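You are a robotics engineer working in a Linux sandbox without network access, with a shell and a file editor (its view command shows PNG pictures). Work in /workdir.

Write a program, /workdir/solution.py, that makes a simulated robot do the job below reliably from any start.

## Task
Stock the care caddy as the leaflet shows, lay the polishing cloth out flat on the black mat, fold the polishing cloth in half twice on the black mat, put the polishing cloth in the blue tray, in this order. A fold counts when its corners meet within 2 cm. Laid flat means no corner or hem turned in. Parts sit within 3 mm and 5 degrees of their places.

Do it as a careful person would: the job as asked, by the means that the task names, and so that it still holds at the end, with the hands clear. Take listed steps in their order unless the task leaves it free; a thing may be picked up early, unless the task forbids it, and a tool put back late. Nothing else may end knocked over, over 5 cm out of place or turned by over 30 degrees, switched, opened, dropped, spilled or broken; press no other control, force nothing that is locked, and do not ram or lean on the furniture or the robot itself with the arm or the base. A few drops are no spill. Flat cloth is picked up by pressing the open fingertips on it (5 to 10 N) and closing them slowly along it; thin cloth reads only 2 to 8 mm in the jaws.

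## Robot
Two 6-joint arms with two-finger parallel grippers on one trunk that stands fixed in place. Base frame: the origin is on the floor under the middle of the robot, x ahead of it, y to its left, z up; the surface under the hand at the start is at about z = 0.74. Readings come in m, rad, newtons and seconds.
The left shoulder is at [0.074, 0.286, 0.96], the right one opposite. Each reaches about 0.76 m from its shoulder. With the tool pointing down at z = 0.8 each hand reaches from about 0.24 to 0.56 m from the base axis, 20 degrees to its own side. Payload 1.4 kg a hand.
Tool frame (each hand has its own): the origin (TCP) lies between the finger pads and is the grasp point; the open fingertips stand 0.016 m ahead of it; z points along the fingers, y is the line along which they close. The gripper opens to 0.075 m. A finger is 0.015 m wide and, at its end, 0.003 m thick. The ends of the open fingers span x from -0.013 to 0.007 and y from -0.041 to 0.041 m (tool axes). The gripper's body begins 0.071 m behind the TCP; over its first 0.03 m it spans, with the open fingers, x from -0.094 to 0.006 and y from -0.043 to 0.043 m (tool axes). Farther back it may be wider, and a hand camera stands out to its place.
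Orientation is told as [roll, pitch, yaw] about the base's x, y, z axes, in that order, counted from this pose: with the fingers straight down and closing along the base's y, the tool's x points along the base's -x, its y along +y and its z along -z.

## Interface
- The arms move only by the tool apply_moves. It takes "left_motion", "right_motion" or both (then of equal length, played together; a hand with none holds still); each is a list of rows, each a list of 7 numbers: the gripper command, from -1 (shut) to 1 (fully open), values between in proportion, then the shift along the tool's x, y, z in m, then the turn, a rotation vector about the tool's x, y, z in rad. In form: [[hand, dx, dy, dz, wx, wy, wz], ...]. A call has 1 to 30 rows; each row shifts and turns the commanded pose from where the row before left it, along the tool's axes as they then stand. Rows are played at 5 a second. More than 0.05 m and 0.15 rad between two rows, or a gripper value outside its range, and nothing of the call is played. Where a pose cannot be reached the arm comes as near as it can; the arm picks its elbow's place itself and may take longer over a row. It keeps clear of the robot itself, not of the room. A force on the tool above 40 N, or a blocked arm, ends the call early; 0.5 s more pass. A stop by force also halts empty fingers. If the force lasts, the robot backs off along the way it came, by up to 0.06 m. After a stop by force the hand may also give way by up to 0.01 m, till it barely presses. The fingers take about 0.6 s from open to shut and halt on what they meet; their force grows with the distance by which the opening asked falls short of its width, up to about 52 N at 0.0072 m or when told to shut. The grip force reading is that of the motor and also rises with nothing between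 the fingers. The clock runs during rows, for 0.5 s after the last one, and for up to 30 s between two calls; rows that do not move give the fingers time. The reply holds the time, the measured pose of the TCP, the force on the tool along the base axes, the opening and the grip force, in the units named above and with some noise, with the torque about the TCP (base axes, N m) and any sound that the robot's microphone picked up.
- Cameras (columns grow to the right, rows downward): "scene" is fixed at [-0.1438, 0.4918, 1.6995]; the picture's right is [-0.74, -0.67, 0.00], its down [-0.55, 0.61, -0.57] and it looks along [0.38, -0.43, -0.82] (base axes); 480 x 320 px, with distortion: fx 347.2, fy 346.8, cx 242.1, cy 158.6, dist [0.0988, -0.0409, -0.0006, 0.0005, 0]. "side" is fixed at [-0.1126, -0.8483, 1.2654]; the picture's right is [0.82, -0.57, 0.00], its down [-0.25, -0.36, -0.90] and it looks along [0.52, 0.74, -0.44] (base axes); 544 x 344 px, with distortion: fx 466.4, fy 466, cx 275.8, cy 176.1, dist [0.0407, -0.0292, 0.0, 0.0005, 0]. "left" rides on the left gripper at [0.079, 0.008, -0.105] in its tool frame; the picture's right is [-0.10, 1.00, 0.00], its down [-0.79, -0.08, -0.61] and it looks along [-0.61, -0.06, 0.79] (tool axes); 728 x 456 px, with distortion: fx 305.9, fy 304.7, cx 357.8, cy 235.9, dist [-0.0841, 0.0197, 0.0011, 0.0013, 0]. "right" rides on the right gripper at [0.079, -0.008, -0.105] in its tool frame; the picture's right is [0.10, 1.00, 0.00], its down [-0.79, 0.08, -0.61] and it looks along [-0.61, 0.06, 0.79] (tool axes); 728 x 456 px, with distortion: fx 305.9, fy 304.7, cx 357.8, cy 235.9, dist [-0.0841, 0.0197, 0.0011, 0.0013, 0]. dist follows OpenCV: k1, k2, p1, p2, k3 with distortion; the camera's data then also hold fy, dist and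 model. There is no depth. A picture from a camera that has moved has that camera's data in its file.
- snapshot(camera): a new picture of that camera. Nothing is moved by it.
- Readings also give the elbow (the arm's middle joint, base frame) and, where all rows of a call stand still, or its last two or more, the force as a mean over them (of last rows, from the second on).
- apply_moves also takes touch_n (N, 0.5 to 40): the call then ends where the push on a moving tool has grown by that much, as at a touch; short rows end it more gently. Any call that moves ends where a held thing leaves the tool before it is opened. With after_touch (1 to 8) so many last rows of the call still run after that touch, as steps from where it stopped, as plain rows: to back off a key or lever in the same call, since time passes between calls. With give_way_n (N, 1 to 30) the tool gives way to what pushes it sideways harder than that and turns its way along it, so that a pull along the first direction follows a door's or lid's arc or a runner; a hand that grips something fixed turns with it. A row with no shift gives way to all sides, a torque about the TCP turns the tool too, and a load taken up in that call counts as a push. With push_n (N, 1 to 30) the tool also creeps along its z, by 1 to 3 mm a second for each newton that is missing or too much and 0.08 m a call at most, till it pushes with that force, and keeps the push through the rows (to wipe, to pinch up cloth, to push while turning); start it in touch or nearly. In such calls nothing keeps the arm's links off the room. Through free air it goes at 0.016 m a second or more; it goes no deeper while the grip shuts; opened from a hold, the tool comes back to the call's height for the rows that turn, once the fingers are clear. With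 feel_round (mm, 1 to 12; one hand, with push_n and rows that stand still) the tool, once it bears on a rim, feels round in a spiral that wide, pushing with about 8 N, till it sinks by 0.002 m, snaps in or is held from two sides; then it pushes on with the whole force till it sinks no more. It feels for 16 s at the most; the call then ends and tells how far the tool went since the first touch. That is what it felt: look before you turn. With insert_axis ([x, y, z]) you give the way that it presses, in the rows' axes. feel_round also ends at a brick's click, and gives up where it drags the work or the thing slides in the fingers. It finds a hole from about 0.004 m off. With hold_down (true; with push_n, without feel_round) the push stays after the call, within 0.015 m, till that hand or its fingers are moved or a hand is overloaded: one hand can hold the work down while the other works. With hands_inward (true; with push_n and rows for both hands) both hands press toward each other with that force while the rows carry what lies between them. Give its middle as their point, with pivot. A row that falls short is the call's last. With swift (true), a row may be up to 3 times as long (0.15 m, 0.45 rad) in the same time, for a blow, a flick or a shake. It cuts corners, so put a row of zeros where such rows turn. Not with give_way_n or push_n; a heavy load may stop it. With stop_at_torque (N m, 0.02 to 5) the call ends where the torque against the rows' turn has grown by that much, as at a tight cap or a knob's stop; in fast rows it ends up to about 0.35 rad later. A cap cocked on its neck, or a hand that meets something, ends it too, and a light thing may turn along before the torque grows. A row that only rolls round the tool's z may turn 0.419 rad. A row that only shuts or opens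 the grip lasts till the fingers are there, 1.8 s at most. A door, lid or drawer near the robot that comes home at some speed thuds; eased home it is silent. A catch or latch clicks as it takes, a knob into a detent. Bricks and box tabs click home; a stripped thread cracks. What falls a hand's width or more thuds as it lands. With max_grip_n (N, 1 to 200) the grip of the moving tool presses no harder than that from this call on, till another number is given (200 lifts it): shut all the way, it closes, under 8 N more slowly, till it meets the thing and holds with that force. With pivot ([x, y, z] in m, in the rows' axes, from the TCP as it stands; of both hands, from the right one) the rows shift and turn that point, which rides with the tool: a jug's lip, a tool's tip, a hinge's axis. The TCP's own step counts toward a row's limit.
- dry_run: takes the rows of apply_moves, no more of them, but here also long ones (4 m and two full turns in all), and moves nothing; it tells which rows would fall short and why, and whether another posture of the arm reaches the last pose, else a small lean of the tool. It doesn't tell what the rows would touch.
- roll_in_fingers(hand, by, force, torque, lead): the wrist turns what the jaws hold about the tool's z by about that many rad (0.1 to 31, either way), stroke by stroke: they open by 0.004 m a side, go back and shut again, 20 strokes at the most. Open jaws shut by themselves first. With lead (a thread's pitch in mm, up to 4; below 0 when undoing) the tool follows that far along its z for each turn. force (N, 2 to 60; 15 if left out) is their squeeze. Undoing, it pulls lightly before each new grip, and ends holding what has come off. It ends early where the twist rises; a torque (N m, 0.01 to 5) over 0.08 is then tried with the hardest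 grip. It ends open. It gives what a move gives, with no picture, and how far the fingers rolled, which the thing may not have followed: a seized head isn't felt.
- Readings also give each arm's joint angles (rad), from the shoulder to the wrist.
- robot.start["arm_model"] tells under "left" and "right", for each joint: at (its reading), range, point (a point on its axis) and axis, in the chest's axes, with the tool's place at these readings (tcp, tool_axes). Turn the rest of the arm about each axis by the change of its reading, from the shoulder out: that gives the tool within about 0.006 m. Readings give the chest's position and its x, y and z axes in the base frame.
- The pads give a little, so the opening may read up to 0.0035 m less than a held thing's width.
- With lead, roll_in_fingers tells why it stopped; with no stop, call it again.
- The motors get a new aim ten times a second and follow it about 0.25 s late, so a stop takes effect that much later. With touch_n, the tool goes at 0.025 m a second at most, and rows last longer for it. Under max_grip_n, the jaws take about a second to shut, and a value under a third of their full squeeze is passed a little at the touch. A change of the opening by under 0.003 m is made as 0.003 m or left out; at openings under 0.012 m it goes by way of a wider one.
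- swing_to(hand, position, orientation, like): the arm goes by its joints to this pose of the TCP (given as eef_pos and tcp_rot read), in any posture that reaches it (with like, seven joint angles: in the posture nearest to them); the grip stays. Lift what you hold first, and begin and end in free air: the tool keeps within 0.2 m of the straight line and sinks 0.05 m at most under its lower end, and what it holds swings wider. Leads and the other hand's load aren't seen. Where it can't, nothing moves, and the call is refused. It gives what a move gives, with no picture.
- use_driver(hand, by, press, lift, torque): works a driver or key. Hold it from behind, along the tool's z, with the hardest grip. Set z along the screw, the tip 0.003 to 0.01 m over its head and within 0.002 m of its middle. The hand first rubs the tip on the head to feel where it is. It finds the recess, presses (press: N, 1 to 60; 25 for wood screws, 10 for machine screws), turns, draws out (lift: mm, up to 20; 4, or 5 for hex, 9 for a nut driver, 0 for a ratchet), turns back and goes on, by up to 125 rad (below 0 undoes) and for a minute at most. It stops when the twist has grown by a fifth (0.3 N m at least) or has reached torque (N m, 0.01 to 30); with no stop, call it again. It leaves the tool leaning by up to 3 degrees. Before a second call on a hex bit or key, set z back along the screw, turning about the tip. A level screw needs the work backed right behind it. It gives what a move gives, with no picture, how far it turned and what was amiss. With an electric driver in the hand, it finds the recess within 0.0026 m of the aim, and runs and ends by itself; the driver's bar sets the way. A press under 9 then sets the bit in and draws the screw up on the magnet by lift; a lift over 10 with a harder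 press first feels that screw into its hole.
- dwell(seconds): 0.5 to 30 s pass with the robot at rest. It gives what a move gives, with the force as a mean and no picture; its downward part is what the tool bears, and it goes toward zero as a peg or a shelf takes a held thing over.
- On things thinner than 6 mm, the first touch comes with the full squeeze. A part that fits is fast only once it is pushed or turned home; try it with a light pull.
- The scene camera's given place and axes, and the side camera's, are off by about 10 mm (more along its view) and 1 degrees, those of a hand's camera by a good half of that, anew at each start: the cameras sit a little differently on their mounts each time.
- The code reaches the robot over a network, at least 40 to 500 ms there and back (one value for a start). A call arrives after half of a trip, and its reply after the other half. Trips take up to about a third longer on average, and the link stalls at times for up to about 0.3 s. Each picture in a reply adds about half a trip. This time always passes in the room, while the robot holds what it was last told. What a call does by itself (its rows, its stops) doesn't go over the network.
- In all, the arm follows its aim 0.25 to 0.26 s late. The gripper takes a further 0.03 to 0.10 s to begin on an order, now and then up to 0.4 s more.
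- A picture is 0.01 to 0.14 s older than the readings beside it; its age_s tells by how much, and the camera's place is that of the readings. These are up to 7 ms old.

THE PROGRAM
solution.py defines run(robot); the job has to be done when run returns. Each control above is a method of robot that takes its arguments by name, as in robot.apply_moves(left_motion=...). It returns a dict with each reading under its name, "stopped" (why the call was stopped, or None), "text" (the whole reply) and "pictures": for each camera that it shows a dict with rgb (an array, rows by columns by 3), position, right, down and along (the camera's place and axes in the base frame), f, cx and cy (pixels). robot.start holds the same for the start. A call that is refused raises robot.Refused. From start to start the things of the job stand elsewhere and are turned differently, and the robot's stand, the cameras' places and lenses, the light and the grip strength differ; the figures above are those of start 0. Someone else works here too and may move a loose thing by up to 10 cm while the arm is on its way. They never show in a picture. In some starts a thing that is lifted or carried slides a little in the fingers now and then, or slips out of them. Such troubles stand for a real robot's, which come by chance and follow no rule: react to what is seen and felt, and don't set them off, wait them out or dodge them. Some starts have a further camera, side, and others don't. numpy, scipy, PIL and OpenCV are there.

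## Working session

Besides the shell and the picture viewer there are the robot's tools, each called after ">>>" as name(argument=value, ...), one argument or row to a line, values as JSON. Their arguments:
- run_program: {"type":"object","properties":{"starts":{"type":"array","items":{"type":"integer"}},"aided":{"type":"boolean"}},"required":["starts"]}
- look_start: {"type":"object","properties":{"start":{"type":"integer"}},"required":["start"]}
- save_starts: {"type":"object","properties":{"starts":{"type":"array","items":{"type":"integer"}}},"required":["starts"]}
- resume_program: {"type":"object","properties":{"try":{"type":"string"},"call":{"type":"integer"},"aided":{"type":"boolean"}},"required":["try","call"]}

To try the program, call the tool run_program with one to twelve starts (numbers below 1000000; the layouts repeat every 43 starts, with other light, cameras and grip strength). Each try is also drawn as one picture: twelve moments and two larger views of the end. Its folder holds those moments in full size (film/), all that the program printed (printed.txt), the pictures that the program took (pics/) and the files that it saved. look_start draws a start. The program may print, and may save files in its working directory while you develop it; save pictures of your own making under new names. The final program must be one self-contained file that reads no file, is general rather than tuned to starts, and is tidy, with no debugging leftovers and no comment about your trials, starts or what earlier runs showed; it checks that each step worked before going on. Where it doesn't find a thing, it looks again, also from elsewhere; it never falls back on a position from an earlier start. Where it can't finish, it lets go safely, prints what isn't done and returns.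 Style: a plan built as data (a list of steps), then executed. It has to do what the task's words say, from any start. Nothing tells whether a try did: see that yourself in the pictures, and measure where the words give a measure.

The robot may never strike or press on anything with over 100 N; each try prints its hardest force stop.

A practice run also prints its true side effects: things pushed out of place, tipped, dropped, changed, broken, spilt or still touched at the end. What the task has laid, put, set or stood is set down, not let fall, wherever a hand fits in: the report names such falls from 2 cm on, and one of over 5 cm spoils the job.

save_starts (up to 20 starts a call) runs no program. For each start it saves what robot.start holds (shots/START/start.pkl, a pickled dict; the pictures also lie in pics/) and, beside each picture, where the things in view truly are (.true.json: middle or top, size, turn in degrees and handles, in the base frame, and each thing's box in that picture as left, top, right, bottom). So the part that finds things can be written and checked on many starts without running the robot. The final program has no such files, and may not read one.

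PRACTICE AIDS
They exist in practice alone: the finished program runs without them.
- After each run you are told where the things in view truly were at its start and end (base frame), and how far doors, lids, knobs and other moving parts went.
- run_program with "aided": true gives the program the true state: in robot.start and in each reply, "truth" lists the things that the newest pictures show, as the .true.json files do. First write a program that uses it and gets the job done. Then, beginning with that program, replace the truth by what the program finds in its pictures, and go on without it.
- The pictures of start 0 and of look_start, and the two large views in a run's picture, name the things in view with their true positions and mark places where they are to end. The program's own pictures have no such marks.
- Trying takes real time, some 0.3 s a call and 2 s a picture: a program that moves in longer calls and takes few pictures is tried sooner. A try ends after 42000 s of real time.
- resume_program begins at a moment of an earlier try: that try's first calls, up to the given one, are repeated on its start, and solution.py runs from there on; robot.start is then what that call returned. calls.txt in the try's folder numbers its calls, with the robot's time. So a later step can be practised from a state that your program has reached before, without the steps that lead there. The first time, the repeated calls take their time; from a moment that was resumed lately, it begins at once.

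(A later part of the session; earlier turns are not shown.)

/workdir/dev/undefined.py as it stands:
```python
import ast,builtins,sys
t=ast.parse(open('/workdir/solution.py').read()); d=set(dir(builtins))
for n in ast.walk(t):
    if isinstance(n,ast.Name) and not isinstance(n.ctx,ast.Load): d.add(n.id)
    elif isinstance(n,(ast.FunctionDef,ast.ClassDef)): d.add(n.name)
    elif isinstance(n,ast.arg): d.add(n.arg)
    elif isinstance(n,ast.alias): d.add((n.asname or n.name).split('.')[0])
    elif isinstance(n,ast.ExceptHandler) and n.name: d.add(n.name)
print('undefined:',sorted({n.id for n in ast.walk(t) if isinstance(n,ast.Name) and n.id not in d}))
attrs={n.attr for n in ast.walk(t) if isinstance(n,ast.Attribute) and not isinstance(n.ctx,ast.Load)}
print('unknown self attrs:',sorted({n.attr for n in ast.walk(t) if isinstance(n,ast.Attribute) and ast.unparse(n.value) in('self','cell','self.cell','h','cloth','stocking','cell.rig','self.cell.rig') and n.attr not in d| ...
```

```bash
cd /workdir; cat src/h_cloth_hands.py; cat src/m_plan.py
```

```text
class Grasp:
    """A place to pinch the cloth, the way into the cloth from there, and the tip that it was measured from."""

    def __init__(self, point, inward, tip=None):
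        self.point, self.inward, self.tip = np.array(point, float), inward, tip


class Track:
    """One hand's way with the cloth: its poses from the pinch on, and how far it turns on the way."""

    def __init__(self, side, grasp, cost, poses, turn=0.0):
        self.side, self.grasp, self.cost, self.poses, self.turn = side, grasp, cost, poses, turn
        self.bulk = None

    def inward(self):
        return rot(self.turn * UP) @ self.grasp.inward


class ClothHands:
    """Finding the cloth, and pinching, sliding and releasing it."""

    WIDTH, FORCE, DEPTH = 0.045, 7.0, 0.026
    ROUNDS, LEVEL = 2, 1.0

    def __init__(self, cell):
        self.cell, self.hands = cell, cell.hands
        self.seen = self.quad = None

    @property
    def middle(self):
        return at_height(self.cell.mat.place, MAT_Z)

    def on_ground(self, point):
        return at_height(point, self.cell.ground(point))

    def footprint(self, views, centre, half, step=0.001):
        things, walls = [[thing for name, thing in self.cell.room.things.items() if name in names] for names in ([*HOLES, "caddy"], ["leaflet"])]
        return Footprint(views, centre, half, self.cell.ground(centre) + 0.003, things, step, walls)

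    def close_up(self, side, centre, half=0.1):
        return self.footprint([self.cell.look(side)], centre, half)

    @staticmethod
    def tip_in(cloth, near, outward, within=0.045):
        tip = cloth.outermost(near, outward, within)
        if tip is None:
            raise Hindered("the cloth is not where it was seen")
        return tip

    def view_of_mat(self, side):
        """A picture, set right by the mat's edges where it shows them."""
        view, mat = self.cell.look(side), self.cell.mat
        cloth = ndimage.binary_dilation(view.cached(clothiness) > 0.7, iterations=6)
        seen = sight(view, mat, mat.place, (10, 5, 3), [0.008] * 3 + [0.015] * 3, cloth)
        if seen and seen[2] > 0.6:
            view.pose = view.tool @ nudge(seen[0]) @ view.mount
        return view

    def look_round(self, centre, views):
        """The cloth near this point, from as many more pictures as it takes to see all its edge."""
        side = "left" if centre[1] > self.middle[1] else "right"
        for back, yaw in [(0.16, -0.35), (0.13, 0.45), (0.05, -1.1), (0.05, 1.1)]:
            views = views + [self.cell.look_at(side, centre, back, 0.22, yaw)]
            cloth = self.footprint(views, centre, 0.26)
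            if len(views) > 1 and cloth.free.all():
                break
        return cloth

    def find(self):
        """Looks for the cloth on the mat, and round the mat if it is not there."""
        cell, (x, y, _) = self.cell, self.middle
        with contextlib.suppress(Hindered):
            cell.travel({side: cell.stance(side, [max(x - 0.06, 0.27), y + hand.sign * 0.21, 1.06], -hand.sign * 0.9)
                         for side, hand in self.hands.items()}, dict.fromkeys(SIDES, OPEN_WIDTH), rest=1)
        views = [self.view_of_mat(side) for side in SIDES]
        rough = self.footprint(views, self.middle, 0.56, 0.004)
        places = [rough.middle] * bool(rough.area > 0.006) + list(self.middle + [[0.12, 0.36, 0], [-0.1, 0.36, 0], [0, -0.3, 0], [-0.15, 0, 0]])
        for place in places:
            on_mat = cell.ground(place) == MAT_Z
            self.seen = self.footprint(views, place, 0.28)
            if not (on_mat and self.seen.area > 0.006 and self.seen.free.all()):
                self.seen = self.look_round(place, views * on_mat)
            if self.seen.area > 0.006:
                self.quad = Quad(self.seen)
                return
        raise Trouble("the polishing cloth was not found")

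    def on_mat(self):
        return bool(np.all(np.abs(apply(inverse(level_frame(self.cell.mat.place)), self.seen.outline)[:, :2]) < MAT_HALF))

    def holds(self, side):
        return self.hands[side].grip < -0.9 and 0.0005 < self.hands[side].width < 0.03

    def on_table(self, side, points, yaws, width):
        """For each yaw, the least lean (nan if there is none) at which both fingertips can stand on this point, or on each of several."""
        leans, fitting = np.radians([0, 8, 16, -8, 24, 32, -16, 40]), True
        for point in np.atleast_2d(points):
            poses = with_tips_at(point, tool_axes(np.asarray(yaws, float)[:, None], leans))
            beyond = shifted(poses, 0.025 * UP + 0.012 * level(self.cell.radial(side, point)))
            fitting &= (self.cell.room_at(side, poses, width + 0.005) > 0.002) & (self.cell.room_at(side, beyond, width) > 0.002)
        return np.where(fitting.any(axis=1), leans[fitting.argmax(axis=1)], np.nan)

    def options(self, side, points, ridge, width=WIDTH):
        """Ways to set the fingers on these points, as (cost, yaw, lean); best with the ridge between them along that heading."""
        radial = self.cell.radial(side, np.atleast_2d(points)[0])
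        yaws = radial + wrap(ridge - radial + np.radians(np.arange(0, 360, 15)))
        return sorted((0.5 * abs(wrap(yaw - ridge, math.pi)) + 0.8 * abs(lean) + 0.1 * abs(yaw - radial), yaw, lean)
                      for yaw, lean in zip(yaws, self.on_table(side, points, yaws, width)) if np.isfinite(lean))

    def along(self, side, stations, yaw, lean, turn):
        """Poses through stations (point, share of the turn done); the last stands on the table. None if out of reach."""
        poses = []
        for point, share in stations[:-1]:
            poses.append(self.cell.leaning(side, point, tool_axes(yaw + share * turn, lean * max(0.0, 1 - 2 * share))))
            if poses[-1] is None:
                return None
        end = stations[-1][0]
        last = self.on_table(side, end, [yaw + turn], 0.03)[0]
        if np.isfinite(last):
            return poses + [with_tips_at(end, tool_axes(yaw + turn, last))]
        last = self.cell.leaning(side, end + 0.008 * UP, tool_axes(yaw + turn), width=0.03)
        return None if last is None else poses + [last]

    def track(self, side, grasp, option, stations, turn=0.0):
        cost, yaw, lean = option
        poses = self.along(side, stations, yaw, lean, turn) if stations else []
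        if poses is None:
            return None
        poses = [with_tips_at(grasp.point, tool_axes(yaw, lean))] + poses
        return Track(side, grasp, cost + 0.8 * math.acos(min(1.0, -poses[-1][2, 2])) + 3 * abs(poses[-1][2, 1]), poses, turn)

    def teams(self, tracks, count=3):
        """The cheapest few choices (cost, a track for each hand that has any) in which the arms keep clear of each other."""
        waiting = {side: [Track(side, None, 0.0, [self.cell.home(side)])] for side in SIDES if side not in tracks}
        pairs = itertools.product(*[filter(None, {**tracks, **waiting}[side]) for side in SIDES])
        found = []
        for pair in sorted(pairs, key=lambda pair: pair[0].cost + pair[1].cost):
            for track in pair:
                track.bulk = track.bulk or self.cell.bulk_at(track.side, track.poses, self.WIDTH)
            if between(pair[0].bulk, pair[1].bulk).min() > 0.012:
                found.append((pair[0].cost + pair[1].cost, [track for track in pair if track.grasp]))
                if len(found) == count:
                    break
        return found

    def pick(self, teams, width=WIDTH):
        """The cheapest of these teams that the robot itself lets through."""
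        for _, team in sorted(teams, key=lambda team: team[0])[:8]:
            closer = {track.side: [0, -0.015 * self.hands[track.side].sign * (len(team) - 1), 0] for track in team}
            if self.cell.can({track.side: [shifted(track.poses[0], closer[track.side])] + track.poses for track in team}, width):
                return team
        raise Hindered("the hands cannot get at the cloth there")

    def hover(self, poses, width, height=0.065):
        """Brings the fingers over these poses at that width; a hand with none goes home."""
        cell = self.cell
        goals = {side: cell.above(side, poses[side], height) if side in poses else cell.home(side) for side in SIDES}
        cell.travel(goals, dict.fromkeys(poses, width), rest=1)

    def approach(self, poses):
        """Brings the fingertips exactly over these poses, close above the cloth."""
        self.cell.move({side: [raised(pose, 0.018), raised(pose, 0.009)] for side, pose in poses.items()}, speed=0.12, rest=1)
        self.cell.rig.trim(list(poses))

    def press(self, poses, force):
        """Sets the fingertips down at these poses, and leans on both alike with about this force."""
        self.approach(poses)
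        self.cell.move(poses, speed=0.12, rest=2)
        for _ in range(self.ROUNDS):
            goals = {}
            for side, pose in poses.items():
                hand, now = self.hands[side], self.cell.pose(side)
                over = hand.force[2] - force
                turn = rot(self.LEVEL * (rotvec(pose[:3, :3] @ now[:3, :3].T) @ now[:3, 0]) * now[:3, 0])
                goals[side] = with_tips_at(tips_of(hand.goal) + np.clip(over / (1200 if over > 0 else 450), -0.012, 0.012) * UP, turn @ hand.goal[:3, :3])
            self.cell.rig.go(goals, rest=1)

    def touch(self, poses, force):
        """Lets the shut fingertips creep down at these poses till they bear on the cloth."""
        self.approach(poses)
        self.cell.move({side: raised(pose, 0.002) for side, pose in poses.items()}, speed=0.12)
        self.cell.rig.play({side: [(self.hands[side].goal, -1.0)] * 4 for side in poses}, push_n=force)

    def pinch(self, poses, width=WIDTH, force=FORCE, lift=0.04):
        """Presses the open fingertips on the cloth, closes them and lifts a little. Returns the hands that hold it."""
        cell, hands = self.cell, {side: self.hands[side] for side in poses}
        self.press(poses, force)
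        grips = [grip_for(w) for w in np.linspace(width, 0.006, round(width / 0.009))] + [-1.0]
        for _ in range(2):
            if not cell.rig.play({side: [(hand.goal, grip) for grip in grips if grip <= max(hand.grip, -1.0)] for side, hand in hands.items()}):
                break
        cell.move({side: cell.above(side, pose, lift) for side, pose in poses.items()}, dict.fromkeys(poses, -1.0), speed=0.12, persist=True)
        return [side for side in poses if self.holds(side)]

    def carry(self, ways, speed=0.13):
        """Takes the hands through these poses, and on past any that they cannot quite reach."""
        while self.cell.move(ways, speed=speed, persist=True) and self.cell.rig.legs_left:
            ways = {side: way[-self.cell.rig.legs_left:] for side, way in ways.items()}

    def lower(self, sides):
        """Brings those of these hands that hold the cloth in the air over the mat, and down."""
        cell, ways = self.cell, {}
        for side in sides:
            point = cell.tips(side)
            if self.holds(side) and point[2] > MAT_Z + 0.03:
                spot = np.clip(point, np.maximum(self.middle - 0.16, [0.3, -1, 0]), self.middle + 0.16)
                ways[side] = [cell.stance(side, at_height(spot, z), heading(cell.pose(side)[:3, 1]) - math.pi / 2) for z in (point[2], MAT_Z + 0.008)]
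        if ways:
            self.carry(ways)

    def lift_off(self, sides):
        self.cell.move({side: self.cell.above(side, self.cell.pose(side), 0.06) for side in sides}, persist=True)

    def let_go(self, inwards, width=WIDTH, wipe=0.0):
        """Opens the fingers on the table, the inner one staying where it is; wipes outward by so much, and lifts them."""
        cell, paths = self.cell, {}
        self.lower(inwards)
        for side, inward in inwards.items():
            closing = cell.pose(side)[:3, 1] * [1, 1, 0]
            away = -width / 2 * (closing @ inward) * closing
            paths[side] = [(shifted(self.hands[side].goal, share * away), grip_for(share * width)) for share in (0.25, 0.5, 0.75, 1, 1)]
        if cell.rig.play(paths):
            cell.set_grips(dict.fromkeys(inwards, grip_for(width)), 3)
        if wipe:
            cell.shift({side: 0.006 * UP - wipe * inward for side, inward in inwards.items()}, speed=0.06)
        self.lift_off(inwards)

    def put_down(self):
        """Lowers whatever the hands hold to the mat, and opens them."""
        holding = [side for side in SIDES if self.holds(side)]
        if holding:
            self.let_go(dict.fromkeys(holding, np.zeros(3)))

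    def strokes(self, side, start, end, yaw=None):
        """Tracks on which the shut fingertips slide along the table from start to end, best at this yaw."""
        return [Track(side, Grasp(start, unit(start - end)), cost, [with_tips_at(point, tool_axes(yaw, lean)) for point in (start, end)])
                for cost, yaw, lean in self.options(side, [start, end], self.cell.radial(side, start) if yaw is None else yaw, 0.01)[:9]]

    def slide(self, team, force=4.0):
        """Presses the shut fingertips on the cloth and draws it along their tracks."""
        self.hover({track.side: track.poses[0] for track in team}, 0.0, 0.035)
        self.touch({track.side: track.poses[0] for track in team}, force)
        self.cell.shift({track.side: (track.poses[1] - track.poses[0])[:3, 3] for track in team}, speed=0.06, push_n=force)
        self.lift_off([track.side for track in team])

    def drag(self, sides, start, by):
        """One of these hands draws the cloth along from a point."""
        start = at_height(start, MAT_Z)
        self.slide(self.pick([team for side in sides for team in self.teams({side: self.strokes(side, start, start + by)})], 0.0))


def always():
    return True


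@dataclasses.dataclass
class Step:
    """A step of the job. Each try does the first of its actions whose condition holds, and then looks."""

    name: str
    actions: list
    done: Callable
    tries: int
    look: Callable = always
    put_down: Callable = always
    fall_back: "Step" = None


def make_plan(cell):
    stocking, cloth = Stocking(cell), Folding(cell)
    flat = Step("lay the polishing cloth out flat on the black mat", [(always, cloth.spread)],
                cloth.is_flat, 32, cloth.find, cloth.put_down)
    return [
        Step("find the black mat, the care caddy and the blue tray", [(always, cell.survey)], lambda: cell.caddy is not None, 2),
        *[Step(f"stand the {part.name} in its hole in the care caddy", [(always, partial(stocking.stock, part))],
               partial(stocking.has_stocked, part), 9, put_down=stocking.put_down) for part in PARTS],
        Step("find the polishing cloth", [(always, cloth.find)], lambda: cloth.quad is not None, 2),
        flat,
        Step("fold the polishing cloth in half", [(cloth.is_flat, cloth.fold_once)],
             cloth.is_halved, 2, cloth.find, cloth.put_down, flat),
        Step("fold the polishing cloth in half again", [(cloth.is_halved, cloth.fold_again)],
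             cloth.is_quartered, 4, cloth.find, cloth.put_down, flat),
        Step("put the polishing cloth in the blue tray", [(cloth.is_over_tray, cloth.centre_in_tray), (cloth.is_bundle, cloth.put_away)],
             cloth.is_in_tray, 4, cloth.find_in_tray, cloth.put_down, flat),
        Step("draw the hands clear", [(always, cell.withdraw)], cell.is_withdrawn, 2),
    ]


def carry_out(step, mishaps):
    """Tries a step till it is seen to be done; true if it is."""
    for _ in range(step.tries):
        action = next((action for applies, action in step.actions if applies()), None)
        if step.done() or action is None:
            break
        begin(step)
        try:
            action()
        except mishaps as mishap:
            print(f"{step.name}: {mishap}"); say('MISHAP', mishap, short_trace() if not isinstance(mishap, Trouble) else '')
            step.put_down()
        tag('over'); step.look(); after(step)
    return step.done()


def run(robot):
    cell = Cell(robot)
    plan, mishaps = make_plan(cell), (Trouble, robot.Refused, ValueError, IndexError)
    index, fresh_starts = first_step(plan), 4
    try:
        while index < len(plan):
            step = plan[index]
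            if carry_out(step, mishaps):
                index += 1
            elif step.fall_back and fresh_starts:
                index, fresh_starts = plan.index(step.fall_back), fresh_starts - 1; say('FALL BACK')
            else:
                raise Trouble("a step could not be finished")
    except mishaps as mishap:
        print(f"Stopped, since {mishap}. Not done: " + "; ".join(step.name for step in plan[index:-1])); say('STOPPED', mishap, short_trace())
        with contextlib.suppress(*mishaps):
            plan[index].put_down()
            cell.withdraw()
```

```bash
cd /workdir; cat dev/x_dev.py; cat dev/hooks.py; cat dev/mk.sh; cat dev/resume.txt | tail -20
```

```text
I = lambda v: str((np.array(v)*1000).round().astype(int).tolist()).replace(' ', '')
def corners(): return np.array(TR()['own_corners'])
def label(g):
    if not isinstance(g, Grasp) or not TR(): return g if not isinstance(g, Grasp) else '?'
    d = np.linalg.norm((corners() - g.tip)[:, :2], axis=1); return f"{np.argmin(d)}{'' if np.sort(d)[1] > 0.035 else '+'}" if d.min() < 0.022 else '-'
def short_trace(): return ' | '.join(l.strip()[-70:] for l in traceback.format_exc().splitlines() if ('File' in l and 'solution' in l) or 'Error' in l)[-500:]
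def state(h, t):
    if h.quad is None: return
    k = corners(); D = np.linalg.norm(k[:, None]-k[None], axis=2); f, q = h.seen, h.quad; more = ''
    if f.area > 0.06 or t[0] != 'S':
        ids = [int(np.argmin(np.linalg.norm(k-p, axis=1))) for p in q.corners]
        more = f"sides {I(q.sides)} fill {q.fill:.3f} dent {I(q.dent)} yaw {math.degrees(q.yaw):.0f} "
        if t[0] == 'S': more += f"off {I((q.middle-h.best_place())[:2])} miss {I(q.missing)} blunt {I(q.blunt)} true {I([(k[i]-p)@w for i, p, w in zip(ids, q.corners, q.inwards)])} z {I(k[ids, 2]-0.744)}"
        else: more += f"box {I(q.box)} mat {int(h.on_mat())} " + (f"at {I(k - np.r_[k.mean(0)[:2], MAT_Z])} MAX {D.max()*1000:.0f} xy {np.linalg.norm((k[:, None]-k[None])[..., :2], axis=2).max()*1000:.0f}" if D.max() < 0.12 else "MEET " + str({f'{i}{j}': int(D[i, j]*1000) for i in range(4) for j in range(i) if D[i, j] < 0.12}).replace(' ', '').replace("'", '') + f" z {I(k[:, 2] - MAT_Z)}")
        if t[0] == 'T': more += f" tray {I(np.abs(h.in_tray_axes(f.outline)).max(0))} mid {I(h.in_tray_axes(f.middle))} top {TR()['top_z']}"
    say('STATE', t, f"open {TR()['lies_open']} area {f.area:.4f}", more); checkpoint(h.cell, h)
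def checkpoint(c, h=None):
    os.makedirs('ck', exist_ok=True)
    st = {k: v for k, v in c.rig.robot.start.items() if k != 'pictures'}
    if not os.path.exists('ck/start.pkl'): pickle.dump(dict(st, pictures={s: c.rig.robot.start['pictures'][s] for s in SIDES}), open('ck/start.pkl', 'wb'))
    more = dict(things={n: (type(t).__name__, t.__dict__) for n, t in c.room.things.items()}, tray=c.tray.place, caddy=c.caddy.place)
    if h is not None and hasattr(h, 'mem'): more['h'] = dict(mem=h.mem); more['quad'] = {k: v for k, v in h.quad.__dict__.items() if isinstance(v, (np.ndarray, float, int, list))}
    k = _STATE['stocking']; more['loose'] = [p.name for p in k.loose]; more['poses'] = {p.name: v for p, v in k.poses.items()}
    pickle.dump(dict(hands={s: {k: v for k, v in h.__dict__.items() if k != 'arm'} for s, h in c.hands.items()}, errors={s: a.errors for s, a in c.arms.items()},
                     sightings=pickle.dumps([]), mat=c.mat.place, truth=dict(_STATE['truth']), calls=_STATE['calls'], **more), open(f"ck/{_STATE['calls']}.pkl", 'wb'))
def parts_by_truth(c):
    for p in PARTS:
        if TR(p.name): c.room.things[p.name] = p.post(standing(at_height(TR(p.name)['centre'], TR(p.name)['foot_top_z'][0])))
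_KINDS = {'lay the': 'S', 'find the polishing': 'S', 'fold the polishing cloth in half again': 'G', 'fold the': 'F', 'put the': 'T'}
def kind(step): return next((v for k, v in _KINDS.items() if step.name.startswith(k)), None)
def begin(step):
    _STATE['n'] = _STATE.get('n', -1) + (kind(step) is not None); _STATE['label'] = f"{kind(step)}{_STATE['n']}" if kind(step) else ''
    tag(('over ' if step.name.startswith('find the pol') else 'do ') + _STATE['label'] if kind(step) else 'survey' if step.name.startswith('find') else 'stock')
def tag(t): _STATE['tag'] = 'over ' + _STATE['label'] if t == 'over' else t
def after(step):
    if kind(step) and TR(): state(_STATE['cloth'], _STATE['label'])
    elif not kind(step) and _STATE['cell'].caddy is not None: checkpoint(_STATE['cell'])
_WORDS = next((l.split()[1:] for l in open('/workdir/dev/resume.txt') if l.strip() and l.split()[0] == os.path.basename(os.getcwd())[:3]), [])
def first_step(plan):
    c, h, k = _STATE['cell'], plan[6].actions[0][1].__self__, plan[1].put_down.__self__; _STATE.update(cloth=h, stocking=k)
    if _WORDS == ['cloth']:
        tag('survey'); c.survey(); parts_by_truth(c); return 6
    if not _WORDS: return 0
    d = pickle.load(open(f'/workdir/runs/{_WORDS[0]}/ck/{_WORDS[1]}.pkl', 'rb'))
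    for s in SIDES: 'probe' in _WORDS[2] or c.hands[s].__dict__.update(d['hands'][s]); c.arms[s].errors = d['errors'][s]
    c.mat, c.tray, c.caddy = Mat(d['mat']), Tray(d['tray']), Caddy(d['caddy']); _STATE['truth'] = d['truth']; _STATE['calls'] = d['calls']
    for n, (cls, x) in d['things'].items(): t = globals()[cls].__new__(globals()[cls]); t.__dict__.update(x); c.room.things[n] = t
    h.__dict__.update(d.get('h', {}))
    if 'quad' in d: h.quad = Quad.__new__(Quad); h.quad.__dict__.update(d['quad'])
    if 'loose' in d: k.loose = [p for p in PARTS if p.name in d['loose']]; k.poses = {p: d['poses'][p.name] for p in PARTS if p.name in d['poses']}
    def look(t='S'): _STATE['label'] = t + 'r'; tag('over'); h.find_in_tray() if t == 'T' else h.find(); state(h, t + 'r'); tag('do')
    def upto(n): del plan[n:]
    for n in ' '.join(_WORDS[2:]).split(';'):
        try: result = eval(n, dict(globals(), c=c, h=h, k=k, look=look, plan=plan, upto=upto))
        except Exception: say('ERROR', short_trace()); result = None; break
    return result if type(result) is int else len(plan)
def probe(h, places):
    c = h.cell; x, y, _ = h.middle
    c.travel({side: c.stance(side, [max(x - 0.06, 0.27), y + hand.sign * 0.21, 1.06], -hand.sign * 0.9) for side, hand in h.hands.items()}, dict.fromkeys(SIDES, OPEN_WIDTH), rest=1)
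    class Done(Exception): pass
    def stop(poses, *a): raise Done(str({s: (round(math.degrees(heading(p[:3, 1]))) - 90, round(math.degrees(math.acos(-p[2, 2])))) for s, p in poses.items()}))
    h.hover = stop
    for dx, dy, yaw in places:
        q = h.quad = Quad.__new__(Quad); q.yaw = math.radians(yaw); q.middle = h.best_place() + [dx, dy, 0.003]
        q.corners = q.middle + 0.2 * level(q.yaw + np.radians([-135, -45, 45, 135]))
        try: h.fold_once()
        except Done as e: say('ok', dx, dy, yaw, e)
        except Hindered as e: say('no', dx, dy, yaw)
STOPS, BESIDE, SHRINK, SHORT, WATCH, DEEP, ROLL, MODE = [], 0.024, 0.012, 0.047, True, 0.022, 0.35, 'D'
def nearest_truth(p):
    if not TR(): return ''
    d = p - corners(); return [I(x) for x in d[np.argsort(np.linalg.norm(d, axis=1))[:2]]]
def release(h, ahead, inward):
    cell, hand = h.cell, h.hands['left']
    if MODE == 'A': return h.let_slip(['left'], inward)
    y = cell.pose('left')[:3, 1]
    cell.rig.play({'left': [(shifted(hand.goal, -w/2*y), grip_for(w)) for w in (0.012, 0.025, 0.038, 0.05, 0.05)]}) and cell.set_grips({'left': grip_for(0.05)}, 3)
    stage(h, ['left'], 'opened')
    if MODE == 'D': cell.shift({'left': WIPE[1]*inward - WIPE[0]*ahead}, speed=0.06); stage(h, ['left'], 'wiped')
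    h.lift_off(['left'])
def again(h):
    m = h.mem; h.finish(m['hinge'], 0.014*UP*HIGH - (BESIDE + SHRINK)*m['ahead'] - SHORT*m['inward'], m['axes'], m['ahead'], m['inward'], m['lean'])
HIGH, LAST, LEANS, INSET, UNDER, STROKE, BACK, WIPE = 1.0, 125, 0.9, 0.024, 0.032, 1.0, 0.016, (0.038, 0.055)
def stage(h, sides, name):
    if not TR() or not WATCH or (WATCH is not True and name not in WATCH): return
    t = _STATE.get('tag'); tag('st ' + name); [h.cell.look(s) for s in sides[:1]]; tag(t); k = corners(); o = np.mean([h.cell.tips(s) for s in sides], axis=0)
    say('   ST', name, *[f'{i}:' + I(k[i] - at_height(o, MAT_Z)) for i in range(4)], 'z', I(o[2] - MAT_Z), 'w', I([h.hands[s].width*10 for s in sides]), 'top', I(TR()['top_z'] - MAT_Z), 'F', h.hands[sides[0]].force.round(0))
def knob(**k): globals().update(k)
_run = run
def run(robot):
    robot = Spy(robot)
    if len(_WORDS) > 1: robot.start = pickle.load(open(f'/workdir/runs/{_WORDS[0]}/ck/start.pkl', 'rb'))
    try: _run(robot)
    except Exception: say('CRASH', short_trace())
    say('END')

# ---------------- development hooks ----------------
import pickle, time, os, sys, traceback
np.set_printoptions(precision=3, suppress=True, linewidth=200)
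_LOG = open('log.txt', 'w')
_STATE = dict(calls=0, truth={}, t0=time.time(), shots=0, t=0, label='G', was='')
def say(*a):
    print(f"[{_STATE['calls']} t{_STATE['t']} r{time.time()-_STATE['t0']:.0f}]", *a, file=_LOG, flush=True)
def TR(name='polishing cloth'):
    return _STATE['truth'].get(name)
class Spy:
    def __init__(self, robot):
        self._r = robot; self.start = robot.start; self.Refused = robot.Refused
        _STATE['truth'].update({t['name']: t for t in robot.start.get('truth', [])})
    def __getattr__(self, name):
        f = getattr(self._r, name)
        def call(**kw):
            r = f(**kw); _STATE['calls'] += 1; _STATE['t'] = r.get('t', _STATE['t'])
            _STATE['truth'].update({t['name']: t for t in r.get('truth', [])})
            odd = {k: v for k, v in r.items() if k not in ('text', 'truth', 'pictures', 't', 'taken') and not k.startswith(('left_', 'right_', 'chest')) and 'joints allow' not in k and k != 'stops so far' and v is not None}
            if odd and name != 'dry_run': say('   note', name, {k: v for k, v in kw.items() if 'motion' not in k}, str(odd)[:330])
            if name == 'dry_run' and 'short' in r['text']: print(_STATE['calls'], 'DRY', {k: v for k, v in odd.items()}, file=_CALLS, flush=True)
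            return r
        return call
    def __getstate__(self): return dict(start=self.start)
    def __setstate__(self, d): self.__dict__.update(d); self._r = None
_look = Cell.look
def _spy_look(self, side, *a, **k):
    v = _look(self, side, *a, **k); _STATE['shots'] += 1
    os.makedirs('views', exist_ok=True)
    v.name = f"{_STATE['calls']:03d}_{side}"
    d = {k: x for k, x in v.__dict__.items() if k not in ('images', 'hidden', 'rgb')}
    d['png'] = cv2.imencode('.png', v.rgb)[1]; d['hid'] = np.packbits(v.hidden); d['truth'] = dict(_STATE['truth']); d['tag'] = _STATE.get('tag')
    d['tools'] = {s: self.pose(s) for s in SIDES}; d['widths'] = {s: self.hands[s].width for s in SIDES}; d['mat'] = None if self.mat is None else self.mat.place
    pickle.dump(d, open(f'views/{v.name}.pkl', 'wb'))
    return v
Cell.look = _spy_look
def tag(t): _STATE['tag'] = t
_CALLS = open('calls.log', 'w')
_take = Rig.take
def _spy_take(self, reply):
    r = _take(self, reply); c = _STATE.get('cell')
    if c: print(_STATE['calls'], _STATE['t'], sys._getframe(2).f_code.co_name, *[f"{s[0]} tips {((c.tips(s) - MAT_Z*UP)*1000).round().astype(int).tolist()} aim {((h.aim - h.pose)[:3, 3]*1000).round().astype(int).tolist()} F {h.force.round(1).tolist()} w {h.width*1000:.1f} tilt {c.pose(s)[2, 1]*1000:.0f} |".replace(', ', ',') for s, h in self.hands.items()], file=_CALLS, flush=True)
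    return r
Rig.take = _spy_take
_cell = Cell.__init__
def _spy_cell(self, robot): _cell(self, robot); _STATE['cell'] = self
Cell.__init__ = _spy_cell
#!/bin/bash
cd /workdir; cat src/*.py "$@" > solution.py; python3 -m py_compile solution.py && wc -l solution.py; python3 dev/undefined.py; date
132 118_start5 123 look();hump1(h,'left',2,3,45,0);hump1(h,'right',1,0,60,0);hump1(h,'left',3,0,55,14);hump1(h,'right',0,3,70,22);look('F')
133 118_start5 123 look();edge1(h,3,32);edge1(h,0,25);edge1(h,2,19);edge1(h,1,13);look('F')
134 118_start5 123 look();m1(h,32,stops=(2,3,4,5,6,7,8,9));look('F')
135 118_start5 123 look();knob(STOPS=[4,5,6,7]);h.fold_once();look('F');h.fold_again();look('G');h.put_away();look('T')
136 135_start5 155 look('F');h.fold_again();look('G');h.put_away();look('T')
137 135_start5 155 look('F');knob(BESIDE=0.045,SHRINK=0.002);h.fold_again();look('G')
138 135_start5 155 look('F');knob(BESIDE=0.048,SHRINK=0.004,KEEP=0.5);h.fold_again();look('G')
139 135_start5 155 look('F');knob(BESIDE=0.048,SHRINK=0.008,KEEP=1.0,HUMP_TO=0.024,DEEP=0.023,CLEAR=0.002,SHORT=0.028);h.fold_again();look('G')
140 135_start5 155 look('F');rockhump(h,'left');rockhump(h,'right',F=18.0)
141 135_start5 155 look('F');arch2(h);look('G')
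142 135_start5 155 look('F');lift2(h);look('G')
143 135_start5 155 look('F');lift2(h);look('G')
144 135_start5 155 look('F');h.fold_again();look('G');h.put_away();look('T')
145 135_start5 155 look('F');h.fold_again();look('G');h.put_away();look('T')
146 135_start5 155 look('F');h.fold_again();look('G');h.put_away();look('T')
147 146_start5 175 again(h);look('G');h.put_away();look('T')
148 146_start5 175 again(h);look('G');h.put_away();look('T')
149 146_start5 175 again(h);look('G')
150 cloth
151 cloth
```

```bash
cd /workdir; cat src/f_cell.py; cat src/g_cloth_sight.py
```

```text
class Cell:
    """The robot in true coordinates: moves, pictures and the lie of the table."""

    def __init__(self, robot):
        self.rig = Rig(robot)
        self.hands = self.rig.hands
        self.calibration = Calibration(self.rig)
        self.arms = self.calibration.arms
        self.room = Room()
        self.mat = self.tray = self.caddy = None

    def pose(self, side):
        return self.arms[side].now()

    def tips(self, side):
        return tips_of(self.pose(side))

    def radial(self, side, point):
        return heading(np.asarray(point[:2]) - self.hands[side].arm.base[:2])

    def balls(self, side, poses, width):
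        arm = self.hands[side].arm
        return arm_balls(arm, arm.solve(poses), width)

    def bulk(self, side, q, width):
        """The arm's balls both where it truly is and where the robot takes it to be, at one posture or several."""
        model = self.arms[side]
        q = np.atleast_2d(q)
        return arm_balls(model.arm, np.stack([q, q - model.bend(model.loads(q.mean(axis=0)), model.errors)]), width)

    def bulk_at(self, side, poses, width):
        return self.bulk(side, self.hands[side].arm.solve(np.array(poses)), width)

    def room_at(self, side, poses, width, skip=()):
        """How much room the arm has at a pose, or at each of several; -1 where it cannot get there."""
        arm = self.hands[side].arm
        q = arm.solve(poses)
        return np.where(self.arms[side].allows(q), self.room.clearance(arm_balls(arm, q, width), skip), -1.0)

    def leaning(self, side, point, axes, least=0.0, width=0.0):
        """The pose with the fingertips at this point that leans out from these axes no more than it must."""
        leans = least + np.radians(np.arange(0, 86, 5))
        poses = with_tips_at(point, rot(np.outer(leans, level(self.radial(side, point) - math.pi / 2))) @ axes)
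        fitting = np.flatnonzero(self.room_at(side, poses, width) > 0.004)
        return poses[fitting[0]] if len(fitting) else None

    def above(self, side, pose, height):
        """A pose drawn back from this one by that height, leaning out if the arm's reach asks for it."""
        back = -height * unit(pose[:3, 2] - UP)
        found = self.leaning(side, tips_of(pose) + back, pose[:3, :3])
        return self.hands[side].arm.nearest(shifted(pose, back)) if found is None else found

    def stance(self, side, point, yaw=None, least=0.0):
        yaw = self.radial(side, point) if yaw is None else yaw
        pose = self.leaning(side, np.array(point, float), tool_axes(yaw), least)
        if pose is None:
            raise Hindered(f"the {side} hand cannot reach {np.round(point, 2)}")
        return pose

    def home(self, side):
        middle = 0.0 if self.mat is None else self.mat.place[1]
        return self.stance(side, [0.27, middle + self.hands[side].sign * 0.42, 0.98])

    def move(self, goals, grips=None, **options):
        """Moves the hands to true poses, or through lists of them. Returns why it stopped early, or None."""
        readings = {side: [self.arms[side].reading_for(pose) for pose in (goal if isinstance(goal, list) else [goal])]
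                    for side, goal in goals.items()}
        return self.rig.go(readings, grips, **options)

    def can(self, ways, width):
        """Whether the robot itself would let the hands through these poses; a hand with none goes home."""
        paths = {}
        for side in SIDES:
            way = ways.get(side, [self.home(side)])
            point = tips_of(way[0])
            way = [self.stance(side, [max(point[0], 0.28), point[1], max(point[2], 0.88)])] + way
            paths[side] = [(self.arms[side].reading_for(pose), grip_for(width)) for pose in way]
        return self.rig.foresee(paths)

    def shift(self, shifts, grips=None, **options):
        return self.rig.go({side: shifted(self.hands[side].goal, by) for side, by in shifts.items()}, grips, **options)

    def bend(self, side, changes, **options):
        """Turns joints by each of these changes in turn, leaving the others where friction holds them."""
        hand = self.hands[side]
        return self.rig.go({side: list(hand.arm.forward(hand.arm.solve(hand.goal) + np.array(changes)))}, **options)

    def ground(self, point):
        return MAT_Z if np.all(np.abs(apply(inverse(level_frame(self.mat.place)), point)[:2]) < MAT_HALF) else TABLE_Z

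    def set_grips(self, grips, rows=1):
        paths = {}
        for side, grip in grips.items():
            hand = self.hands[side]
            paths[side] = [(hand.goal, g) for g in np.linspace(hand.grip, grip, rows + 1)[1:]]
        return self.rig.play(paths)

    def sweep(self, side, poses):
        """The arm's postures all along its way, by its joints, through these poses."""
        q = self.hands[side].arm.solve(np.array(poses))
        return np.vstack([np.linspace(a, b, 12) for a, b in zip(q, q[1:])])

    def way(self, side, start, goal, width):
        """The shortest of a few ways between two poses that keeps clear of the room."""
        ways = [[goal]]
        for height in (0.86, 0.92, 0.98):
            up, over = [self.leaning(side, at_height(tips_of(pose), max(height, tips_of(pose)[2])), pose[:3, :3], width=width)
                        for pose in (start, goal)]
            ways += [[pose for pose in via if pose is not None] + [goal] for via in ([up], [over], [up, over])]
        ways.append(ways[-1][:1] + [self.home(side)] + ways[-1][1:])
        rooms = []
        for way in ways:
            room = self.room.clearance(arm_balls(self.hands[side].arm, self.sweep(side, [start] + way), width))
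            if room.min() > min(0.02, room[0], room[-1]) - 0.002:
                return way
            rooms.append(room.min())
        return ways[int(np.argmax(rooms))]

    def schedule(self, goals, widths):
        """Stages, each a way for one hand or both, that take the hands to their goals clear of each other."""
        orders = [[goals]] + [[{side: goals[side]} for side in order] for order in (list(goals), list(goals)[::-1])]
        for side in SIDES:
            orders.append([{side: self.home(side)}] + [{s: goals[s]} for s in (other_side(side), side) if s in goals])
        tried = []
        for order in orders:
            now, stages, room = {side: self.pose(side) for side in SIDES}, [], []
            for stage in order:
                ways = {side: self.way(side, now[side], goal, widths[side]) for side, goal in stage.items()}
                legs = max(len(way) for way in ways.values())
                ends = {**now, **stage}
                sweeps = [self.sweep(side, ([now[side]] + ways.get(side, []) + [ends[side]] * legs)[:legs + 1]) for side in SIDES]
                room += list(between(*[self.bulk(side, q, widths[side]) for side, q in zip(SIDES, sweeps)]).min(axis=0))
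                now = ends
                stages.append(ways)
            if min(room) > min(0.015, room[0], room[-1]) - 0.002:
                return stages
            tried.append((min(room), stages))
        return max(tried, key=lambda t: t[0])[1]

    def travel(self, goals, widths=None, speed=0.25, rest=0):
        """Takes the hands through free air to these poses, with their fingers at these widths."""
        grips = {side: grip_for(width) for side, width in (widths or {}).items()}
        for _ in range(3):
            spans = {side: max(hand.width, (widths or {}).get(side, 0.0)) for side, hand in self.hands.items()}
            for stage in self.schedule(goals, spans):
                if self.move(stage, grips, speed=speed, rest=rest, by_joints=True, persist=True):
                    self.shift({side: [0, hand.sign * 0.03, 0.02] for side, hand in self.hands.items()})
                    break
            if all(np.dot(gap(self.pose(side), goal), (1, 0.2)) < 0.03 for side, goal in goals.items()):
                return
        raise Hindered("a hand could not get to where it was sent")

    def withdraw(self):
        self.travel({side: self.home(side) for side in SIDES}, dict.fromkeys(SIDES, OPEN_WIDTH))

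    def is_withdrawn(self):
        return all(gap(self.pose(side), self.home(side))[0] < 0.04 for side in SIDES)

    def look(self, side):
        view = self.arms[side].adopt(View(self.rig.picture(side)))
        other = other_side(side)
        view.hide_balls(*self.balls(other, self.pose(other), self.hands[other].width))
        view.hide_ledge(TRUNK_X + 0.006, TRUNK_Z)
        return view

    def look_at(self, side, point, back, height, yaw=0.0):
        """A picture taken with the open hand this far short of a point, at this height over the table."""
        point = at_height(point, TABLE_Z + height) - back * level(yaw)
        with contextlib.suppress(Hindered):
            self.travel({side: self.stance(side, [max(point[0], 0.25), *point[1:]], yaw)}, {side: OPEN_WIDTH}, rest=1)
        return self.look(side)

    def learn(self, views, landmarks, reaches=(12, 6, 3)):
        """Fits the arms' errors anew, with what these pictures show of the landmarks."""
        for view in views:
            for landmark in landmarks:
                seen = sight(view, landmark, landmark.place, reaches, [0.01] * 3 + [0.02] * 3)
                if seen and seen[2] > 0.5:
                    self.calibration.note(view, landmark, *seen[:2], landmark.place)
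        self.calibration.refit()
        for view in views:
            self.arms[view.side].settle(view)

    def find(self, kind, side, views, hidden=False):
        """The tray or the caddy, on this hand's side of the mat; looks from other places if these pictures do not show it."""
        centre = self.mat.place[:2] + [0.0, self.hands[side].sign * 0.34]
        stances = [(0.03, 0.28, 0.0), (0.1, 0.3, 0.5), (0.1, 0.3, -0.5), (-0.08, 0.24, 0.0)]
        while True:
            score, found = max([(0.0, None)] + [locate(view, kind, centre, 0.19, 30, hidden) for view in views], key=lambda f: f[0])
            if score > 0.3:
                self.room.things[kind.name] = (Rim if kind is Tray else Block)(*found.box())
                return found
            if not stances:
                raise Trouble(f"the {kind.name} was not found")
            views, hidden = [self.look_at(side, centre, *stances.pop(0))], False

    def find_mat(self):
        views = [self.arms[side].adopt(View(self.rig.robot.start["pictures"][side])) for side in SIDES]
        for side in SIDES + (None,):
            score, place = max((match_rectangle(view, Mat, (0.42, 0.0), 0.25) for view in views), key=lambda m: m[0])
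            if score > 0.9:
                self.mat = Mat(place)
                return views
            if side is None:
                raise Trouble("the black mat was not found")
            sign = self.hands[side].sign
            views.append(self.look_at(side, [0.4, sign * 0.12], 0.08, 0.3, -sign * 0.5))

    def survey(self):
        """Finds the mat, learns both arms' errors from views of it, and finds what stands round it."""
        views = self.find_mat()
        middle = self.mat.place
        for back, out, z, lean, turn in [(0.10, 0.20, 0.95, 0, -45), (0.12, 0.13, 1.06, 15, -10),
                                         (0.16, 0.14, 0.93, 0, 30), (-0.02, 0.20, 0.95, 0, -55)]:
            goals = {}
            for side, hand in self.hands.items():
                point = [max(middle[0] - back, 0.27), middle[1] + hand.sign * out, z - 0.016]
                yaw = self.radial(side, point) + hand.sign * math.radians(turn)
                goals[side] = self.stance(side, point, yaw, math.radians(lean))
            self.travel(goals, rest=1)
            views += [self.look(side) for side in SIDES]
        for view in views:
            score, place = match_rectangle(view, Mat, middle, 0.06)
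            seen = score > 0.9 and sight(view, self.mat, place, (25, 14, 8, 4, 3), [0.02] * 3 + [0.05] * 3)
            if seen and seen[2] > 0.5:
                self.calibration.note(view, self.mat, *seen[:2], place)
        self.learn(views, [])
        self.calibration.sightings.clear()
        self.learn(views, [self.mat])
        score, foot = match_leaflet(views, self.mat)
        if score < 0.4:
            score, foot = match_leaflet(views + [self.look_at("right", middle, 0.08, 0.3, 0.0)], self.mat)
        if score >= 0.4:
            sheet = frame(rot(foot[2] * UP) @ rot([0, 0.32, 0]), at_height(foot, TABLE_Z))
            self.room.things["leaflet"] = Block(sheet @ frame(np.eye(3), [0.045, 0, 0.14]), (0.05, LEAFLET_WIDTH / 2 + 0.02, 0.15))
        for side, hand in self.hands.items():
            beside = frame(np.eye(3), [0.5, self.mat.place[1] + hand.sign * 0.79, 0.72])
            self.room.things[side + " bench"] = Block(beside, (0.4, 0.2, 0.1))
        self.tray = self.find(Tray, "left", views)
        self.caddy = self.find(Caddy, "right", views)


class Tip:
    """A pointed place on the cloth's outline, the way into the cloth from it, and the chance that it is a corner."""

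    def __init__(self, point, inward, index, chance=1.0):
        self.point, self.inward, self.index, self.chance = point, inward, index, chance


class Footprint:
    """The cloth as seen from above, put together from pictures."""

    def __init__(self, views, centre, half, z, things=(), step=0.001, walls=()):
        self.grid, self.step = level_grid([*centre[:2], 0], (half, half), step, z), step
        lowest = np.full(self.grid.shape[:2], np.inf, np.float32)
        for view in views:
            pixels = view.project(self.grid)
            hidden = np.any([view.hidden] + [view.covered_by(thing.corners(), 4) for thing in things], axis=0)
            seen = sample((~hidden).astype(np.float32), pixels) > 0.99
            lowest = np.where(seen, np.minimum(lowest, sample(view.cached(clothiness), pixels)), lowest)
        for wall in walls:
            lowest[wall.distance(self.grid) < 0] = 0
        self.known = np.isfinite(lowest)
        mask = cv2.morphologyEx((self.known & (lowest > 1)).astype(np.uint8), cv2.MORPH_OPEN, None)
        count, labels, stats, _ = cv2.connectedComponentsWithStats(mask)
        self.area, self.middle, self.outline, self.free = 0.0, np.array(centre), np.zeros((0, 3)), np.zeros(0, bool)
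        if count > 1:
            self.mask = ndimage.binary_fill_holes(labels == 1 + np.argmax(stats[1:, cv2.CC_STAT_AREA]))
            self.area = self.mask.sum() * step ** 2
            self.middle = self.grid[self.mask].mean(axis=0)
            self.trace()

    def trace(self):
        """The outline, anticlockwise at even steps, and which of its points are truly the cloth's edge."""
        contour = max(cv2.findContours(self.mask.astype(np.uint8), cv2.RETR_EXTERNAL, cv2.CHAIN_APPROX_NONE)[0], key=len)[:, 0]
        free = ndimage.binary_erosion(self.known, iterations=3)[contour[:, 1], contour[:, 0]]
        points = ndimage.gaussian_filter1d(self.grid[contour[:, 1], contour[:, 0]], 1.0, axis=0, mode="wrap")
        if np.cross(points - self.middle, np.roll(points, -1, axis=0) - self.middle)[:, 2].sum() < 0:
            points, free = points[::-1], free[::-1]
        run = np.r_[0, np.cumsum(np.linalg.norm(np.diff(points, axis=0, append=points[:1]), axis=1))]
        at = np.arange(0, run[-1], self.step)
        self.outline = np.column_stack([np.interp(at, run, np.r_[column, column[0]]) for column in points.T])
        self.free = np.interp(at, run, np.r_[free, free[0]]) > 0.99

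    def at(self, index):
        return self.outline[index % len(self.outline)]

    def straight_run(self, index, way, tolerance=0.004):
        """For how many steps the outline runs straight on from a point."""
        best = 0
        for length in range(20, min(320, len(self.outline) // 2), 5):
            piece = self.at(index + way * np.arange(3, length))
            if np.ptp(piece @ np.cross(UP, unit(piece[-1] - piece[0]))) > tolerance + 0.02 * length * self.step:
                break
            best = length
        return best

    def tips(self, span=22, widest=2.3):
        if len(self.outline) < 6 * span:
            return []
        back, ahead = (np.roll(self.outline, k, axis=0) - self.outline for k in (span, -span))
        angles = np.arctan2(np.cross(ahead, back)[:, 2], np.sum(ahead * back, axis=1)) % (2 * math.pi)
        sharpest = angles == ndimage.minimum_filter1d(angles, 2 * span + 1, mode="wrap")
        clear = ndimage.minimum_filter1d(self.free, span + 1, mode="wrap")
        found = []
        for i in np.flatnonzero(sharpest & clear & (angles < widest)):
            inward = unit(unit(back[i]) + unit(ahead[i]))
            index = i - 8 + np.argmin(self.at(i + np.arange(-8, 9)) @ inward)
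            around = self.mask[np.linalg.norm(self.grid - self.at(index), axis=2) < 0.05].mean()
            odds = math.exp(3.8 - 15.5 * around - 2.6 * max(angles[i] - 1.7, 0) + 34 * self.area)
            found.append(Tip(self.at(index), inward, index, odds / (1 + odds)))
        return found

    def hem_chance(self, first, second):
        """The chance that two tips are the ends of one hem."""
        length, count = apart(first.point, second.point), len(self.outline)
        run = abs(wrap(first.index - second.index, count)) * self.step
        beside = (self.outline - first.point) @ np.cross(UP, unit(second.point - first.point))
        odds = 4 * first.chance * second.chance * math.exp(
            -18 * min(beside.max(), -beside.min()) - 40 * max(run - 0.3, 0) - 10 * max(0.26 - length, 0) - 89 * max(length - 0.285, 0))
        return odds / (1 + odds)

    def corner(self, near, inward, reach):
        """Where the two hems that run toward a place would meet, or None if they are not both in view."""
        offsets, meeting = self.outline[self.free] - near, np.array(near)
        hems = [rot(turn * UP) @ inward for turn in (math.pi / 4, -math.pi / 4)]
        for along, across in (hems, hems[::-1]):
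            on_hem = (np.abs(offsets @ along - reach) < 0.03) & (np.abs(offsets @ across) < 0.03)
            if on_hem.sum() < 12:
                return None
            meeting += np.median(offsets[on_hem] @ across) * across
        return meeting

    def bluntness(self, near, inward, depth=0.01):
        """How much seems cut off the square corner near a place."""
        offsets = self.grid[self.mask] - near
        within = offsets[np.linalg.norm(offsets, axis=1) < 0.06] @ inward
        return np.sum(within < within.min() + depth) * self.step ** 2 / (2 * depth) - depth / 2 if len(within) else 0.06

    def outermost(self, near, outward, within=0.045):
        """The point of the cloth's edge near a place that lies farthest in a direction, or None if it is not in view."""
        close = np.flatnonzero(np.linalg.norm((self.outline - near)[:, :2], axis=1) < within)
        index = close[np.argmax(self.outline[close] @ outward)] if len(close) else None
        return self.outline[index] if index is not None and self.free[index] and apart(self.outline[index], near) < within - 0.003 else None


class Quad:
    """The four straight sides that best fit a footprint; its corners go anticlockwise from the near right one."""

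    def __init__(self, footprint):
        outline = footprint.outline
        box = cv2.boxPoints(cv2.minAreaRect((outline[:, :2] * 1000).astype(np.float32))) / 1000
        box = np.column_stack([box, outline[:4, 2]])
        box = box[np.argsort(heading(box - box.mean(axis=0)))]
        lines, self.dent = [], 0.0
        for start, end, last in zip(box, np.roll(box, -1, axis=0), np.roll(box, 1, axis=0)):
            along, across = [(outline - start) @ way / (way @ way) for way in (end - start, last - start)]
            on_side = (np.abs(along - 0.5) < 0.36) & (across < 0.5)
            slope, offset = np.polyfit(along[on_side], across[on_side], 1) if on_side.sum() > 10 else (0, 0)
            lines.append(np.cross(*[at_height(start + s * (end - start) + (offset + slope * s) * (last - start), 1) for s in (0, 1)]))
            self.dent = max(self.dent, np.max((across - offset - slope * along)[on_side], initial=0) * apart(start, last))
        meetings = np.cross(lines, np.roll(lines, 1, axis=0))
        self.corners = np.array([at_height(point / point[2], box[0, 2]) for point in meetings])
        self.middle = self.corners.mean(axis=0)
        edges = np.roll(self.corners, -1, axis=0) - self.corners
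        self.sides = np.linalg.norm(edges, axis=1)
        self.inwards = np.array([unit(unit(after) - unit(before)) for after, before in zip(edges, np.roll(edges, 1, axis=0))])
        self.missing = np.array([np.min((outline - corner) @ inward) for corner, inward in zip(self.corners, self.inwards)])
        self.blunt = np.array([footprint.bluntness(corner, inward) for corner, inward in zip(self.corners, self.inwards)])
        self.yaw = heading(edges[0] - edges[2] + np.cross(edges[1] - edges[3], UP))
        self.size = np.array([self.sides[::2].mean(), self.sides[1::2].mean()])
        self.box = np.array([apart(*box[:2]), apart(*box[1:3])])
        self.fill = footprint.area / self.box.prod()


def clothiness(rgb):
    """Over 1 where the picture shows the yellow cloth."""
    yellow = yellowness(rgb)
    logs = log_colours(rgb)
    tint = np.median(np.append(yellow[(np.abs(yellow) < 0.25) & (np.abs(greenness(rgb)) < 0.1)], 0.0))
    glare = np.clip((np.exp(logs[..., :2].min(axis=2)) - 215) / 30, 0, 1)
    needed = 0.30 - 0.24 * glare
    return (np.minimum((yellow - tint) / needed, 3) * (logs[..., 0] > logs[..., 1] - 0.1)).astype(np.float32)
```

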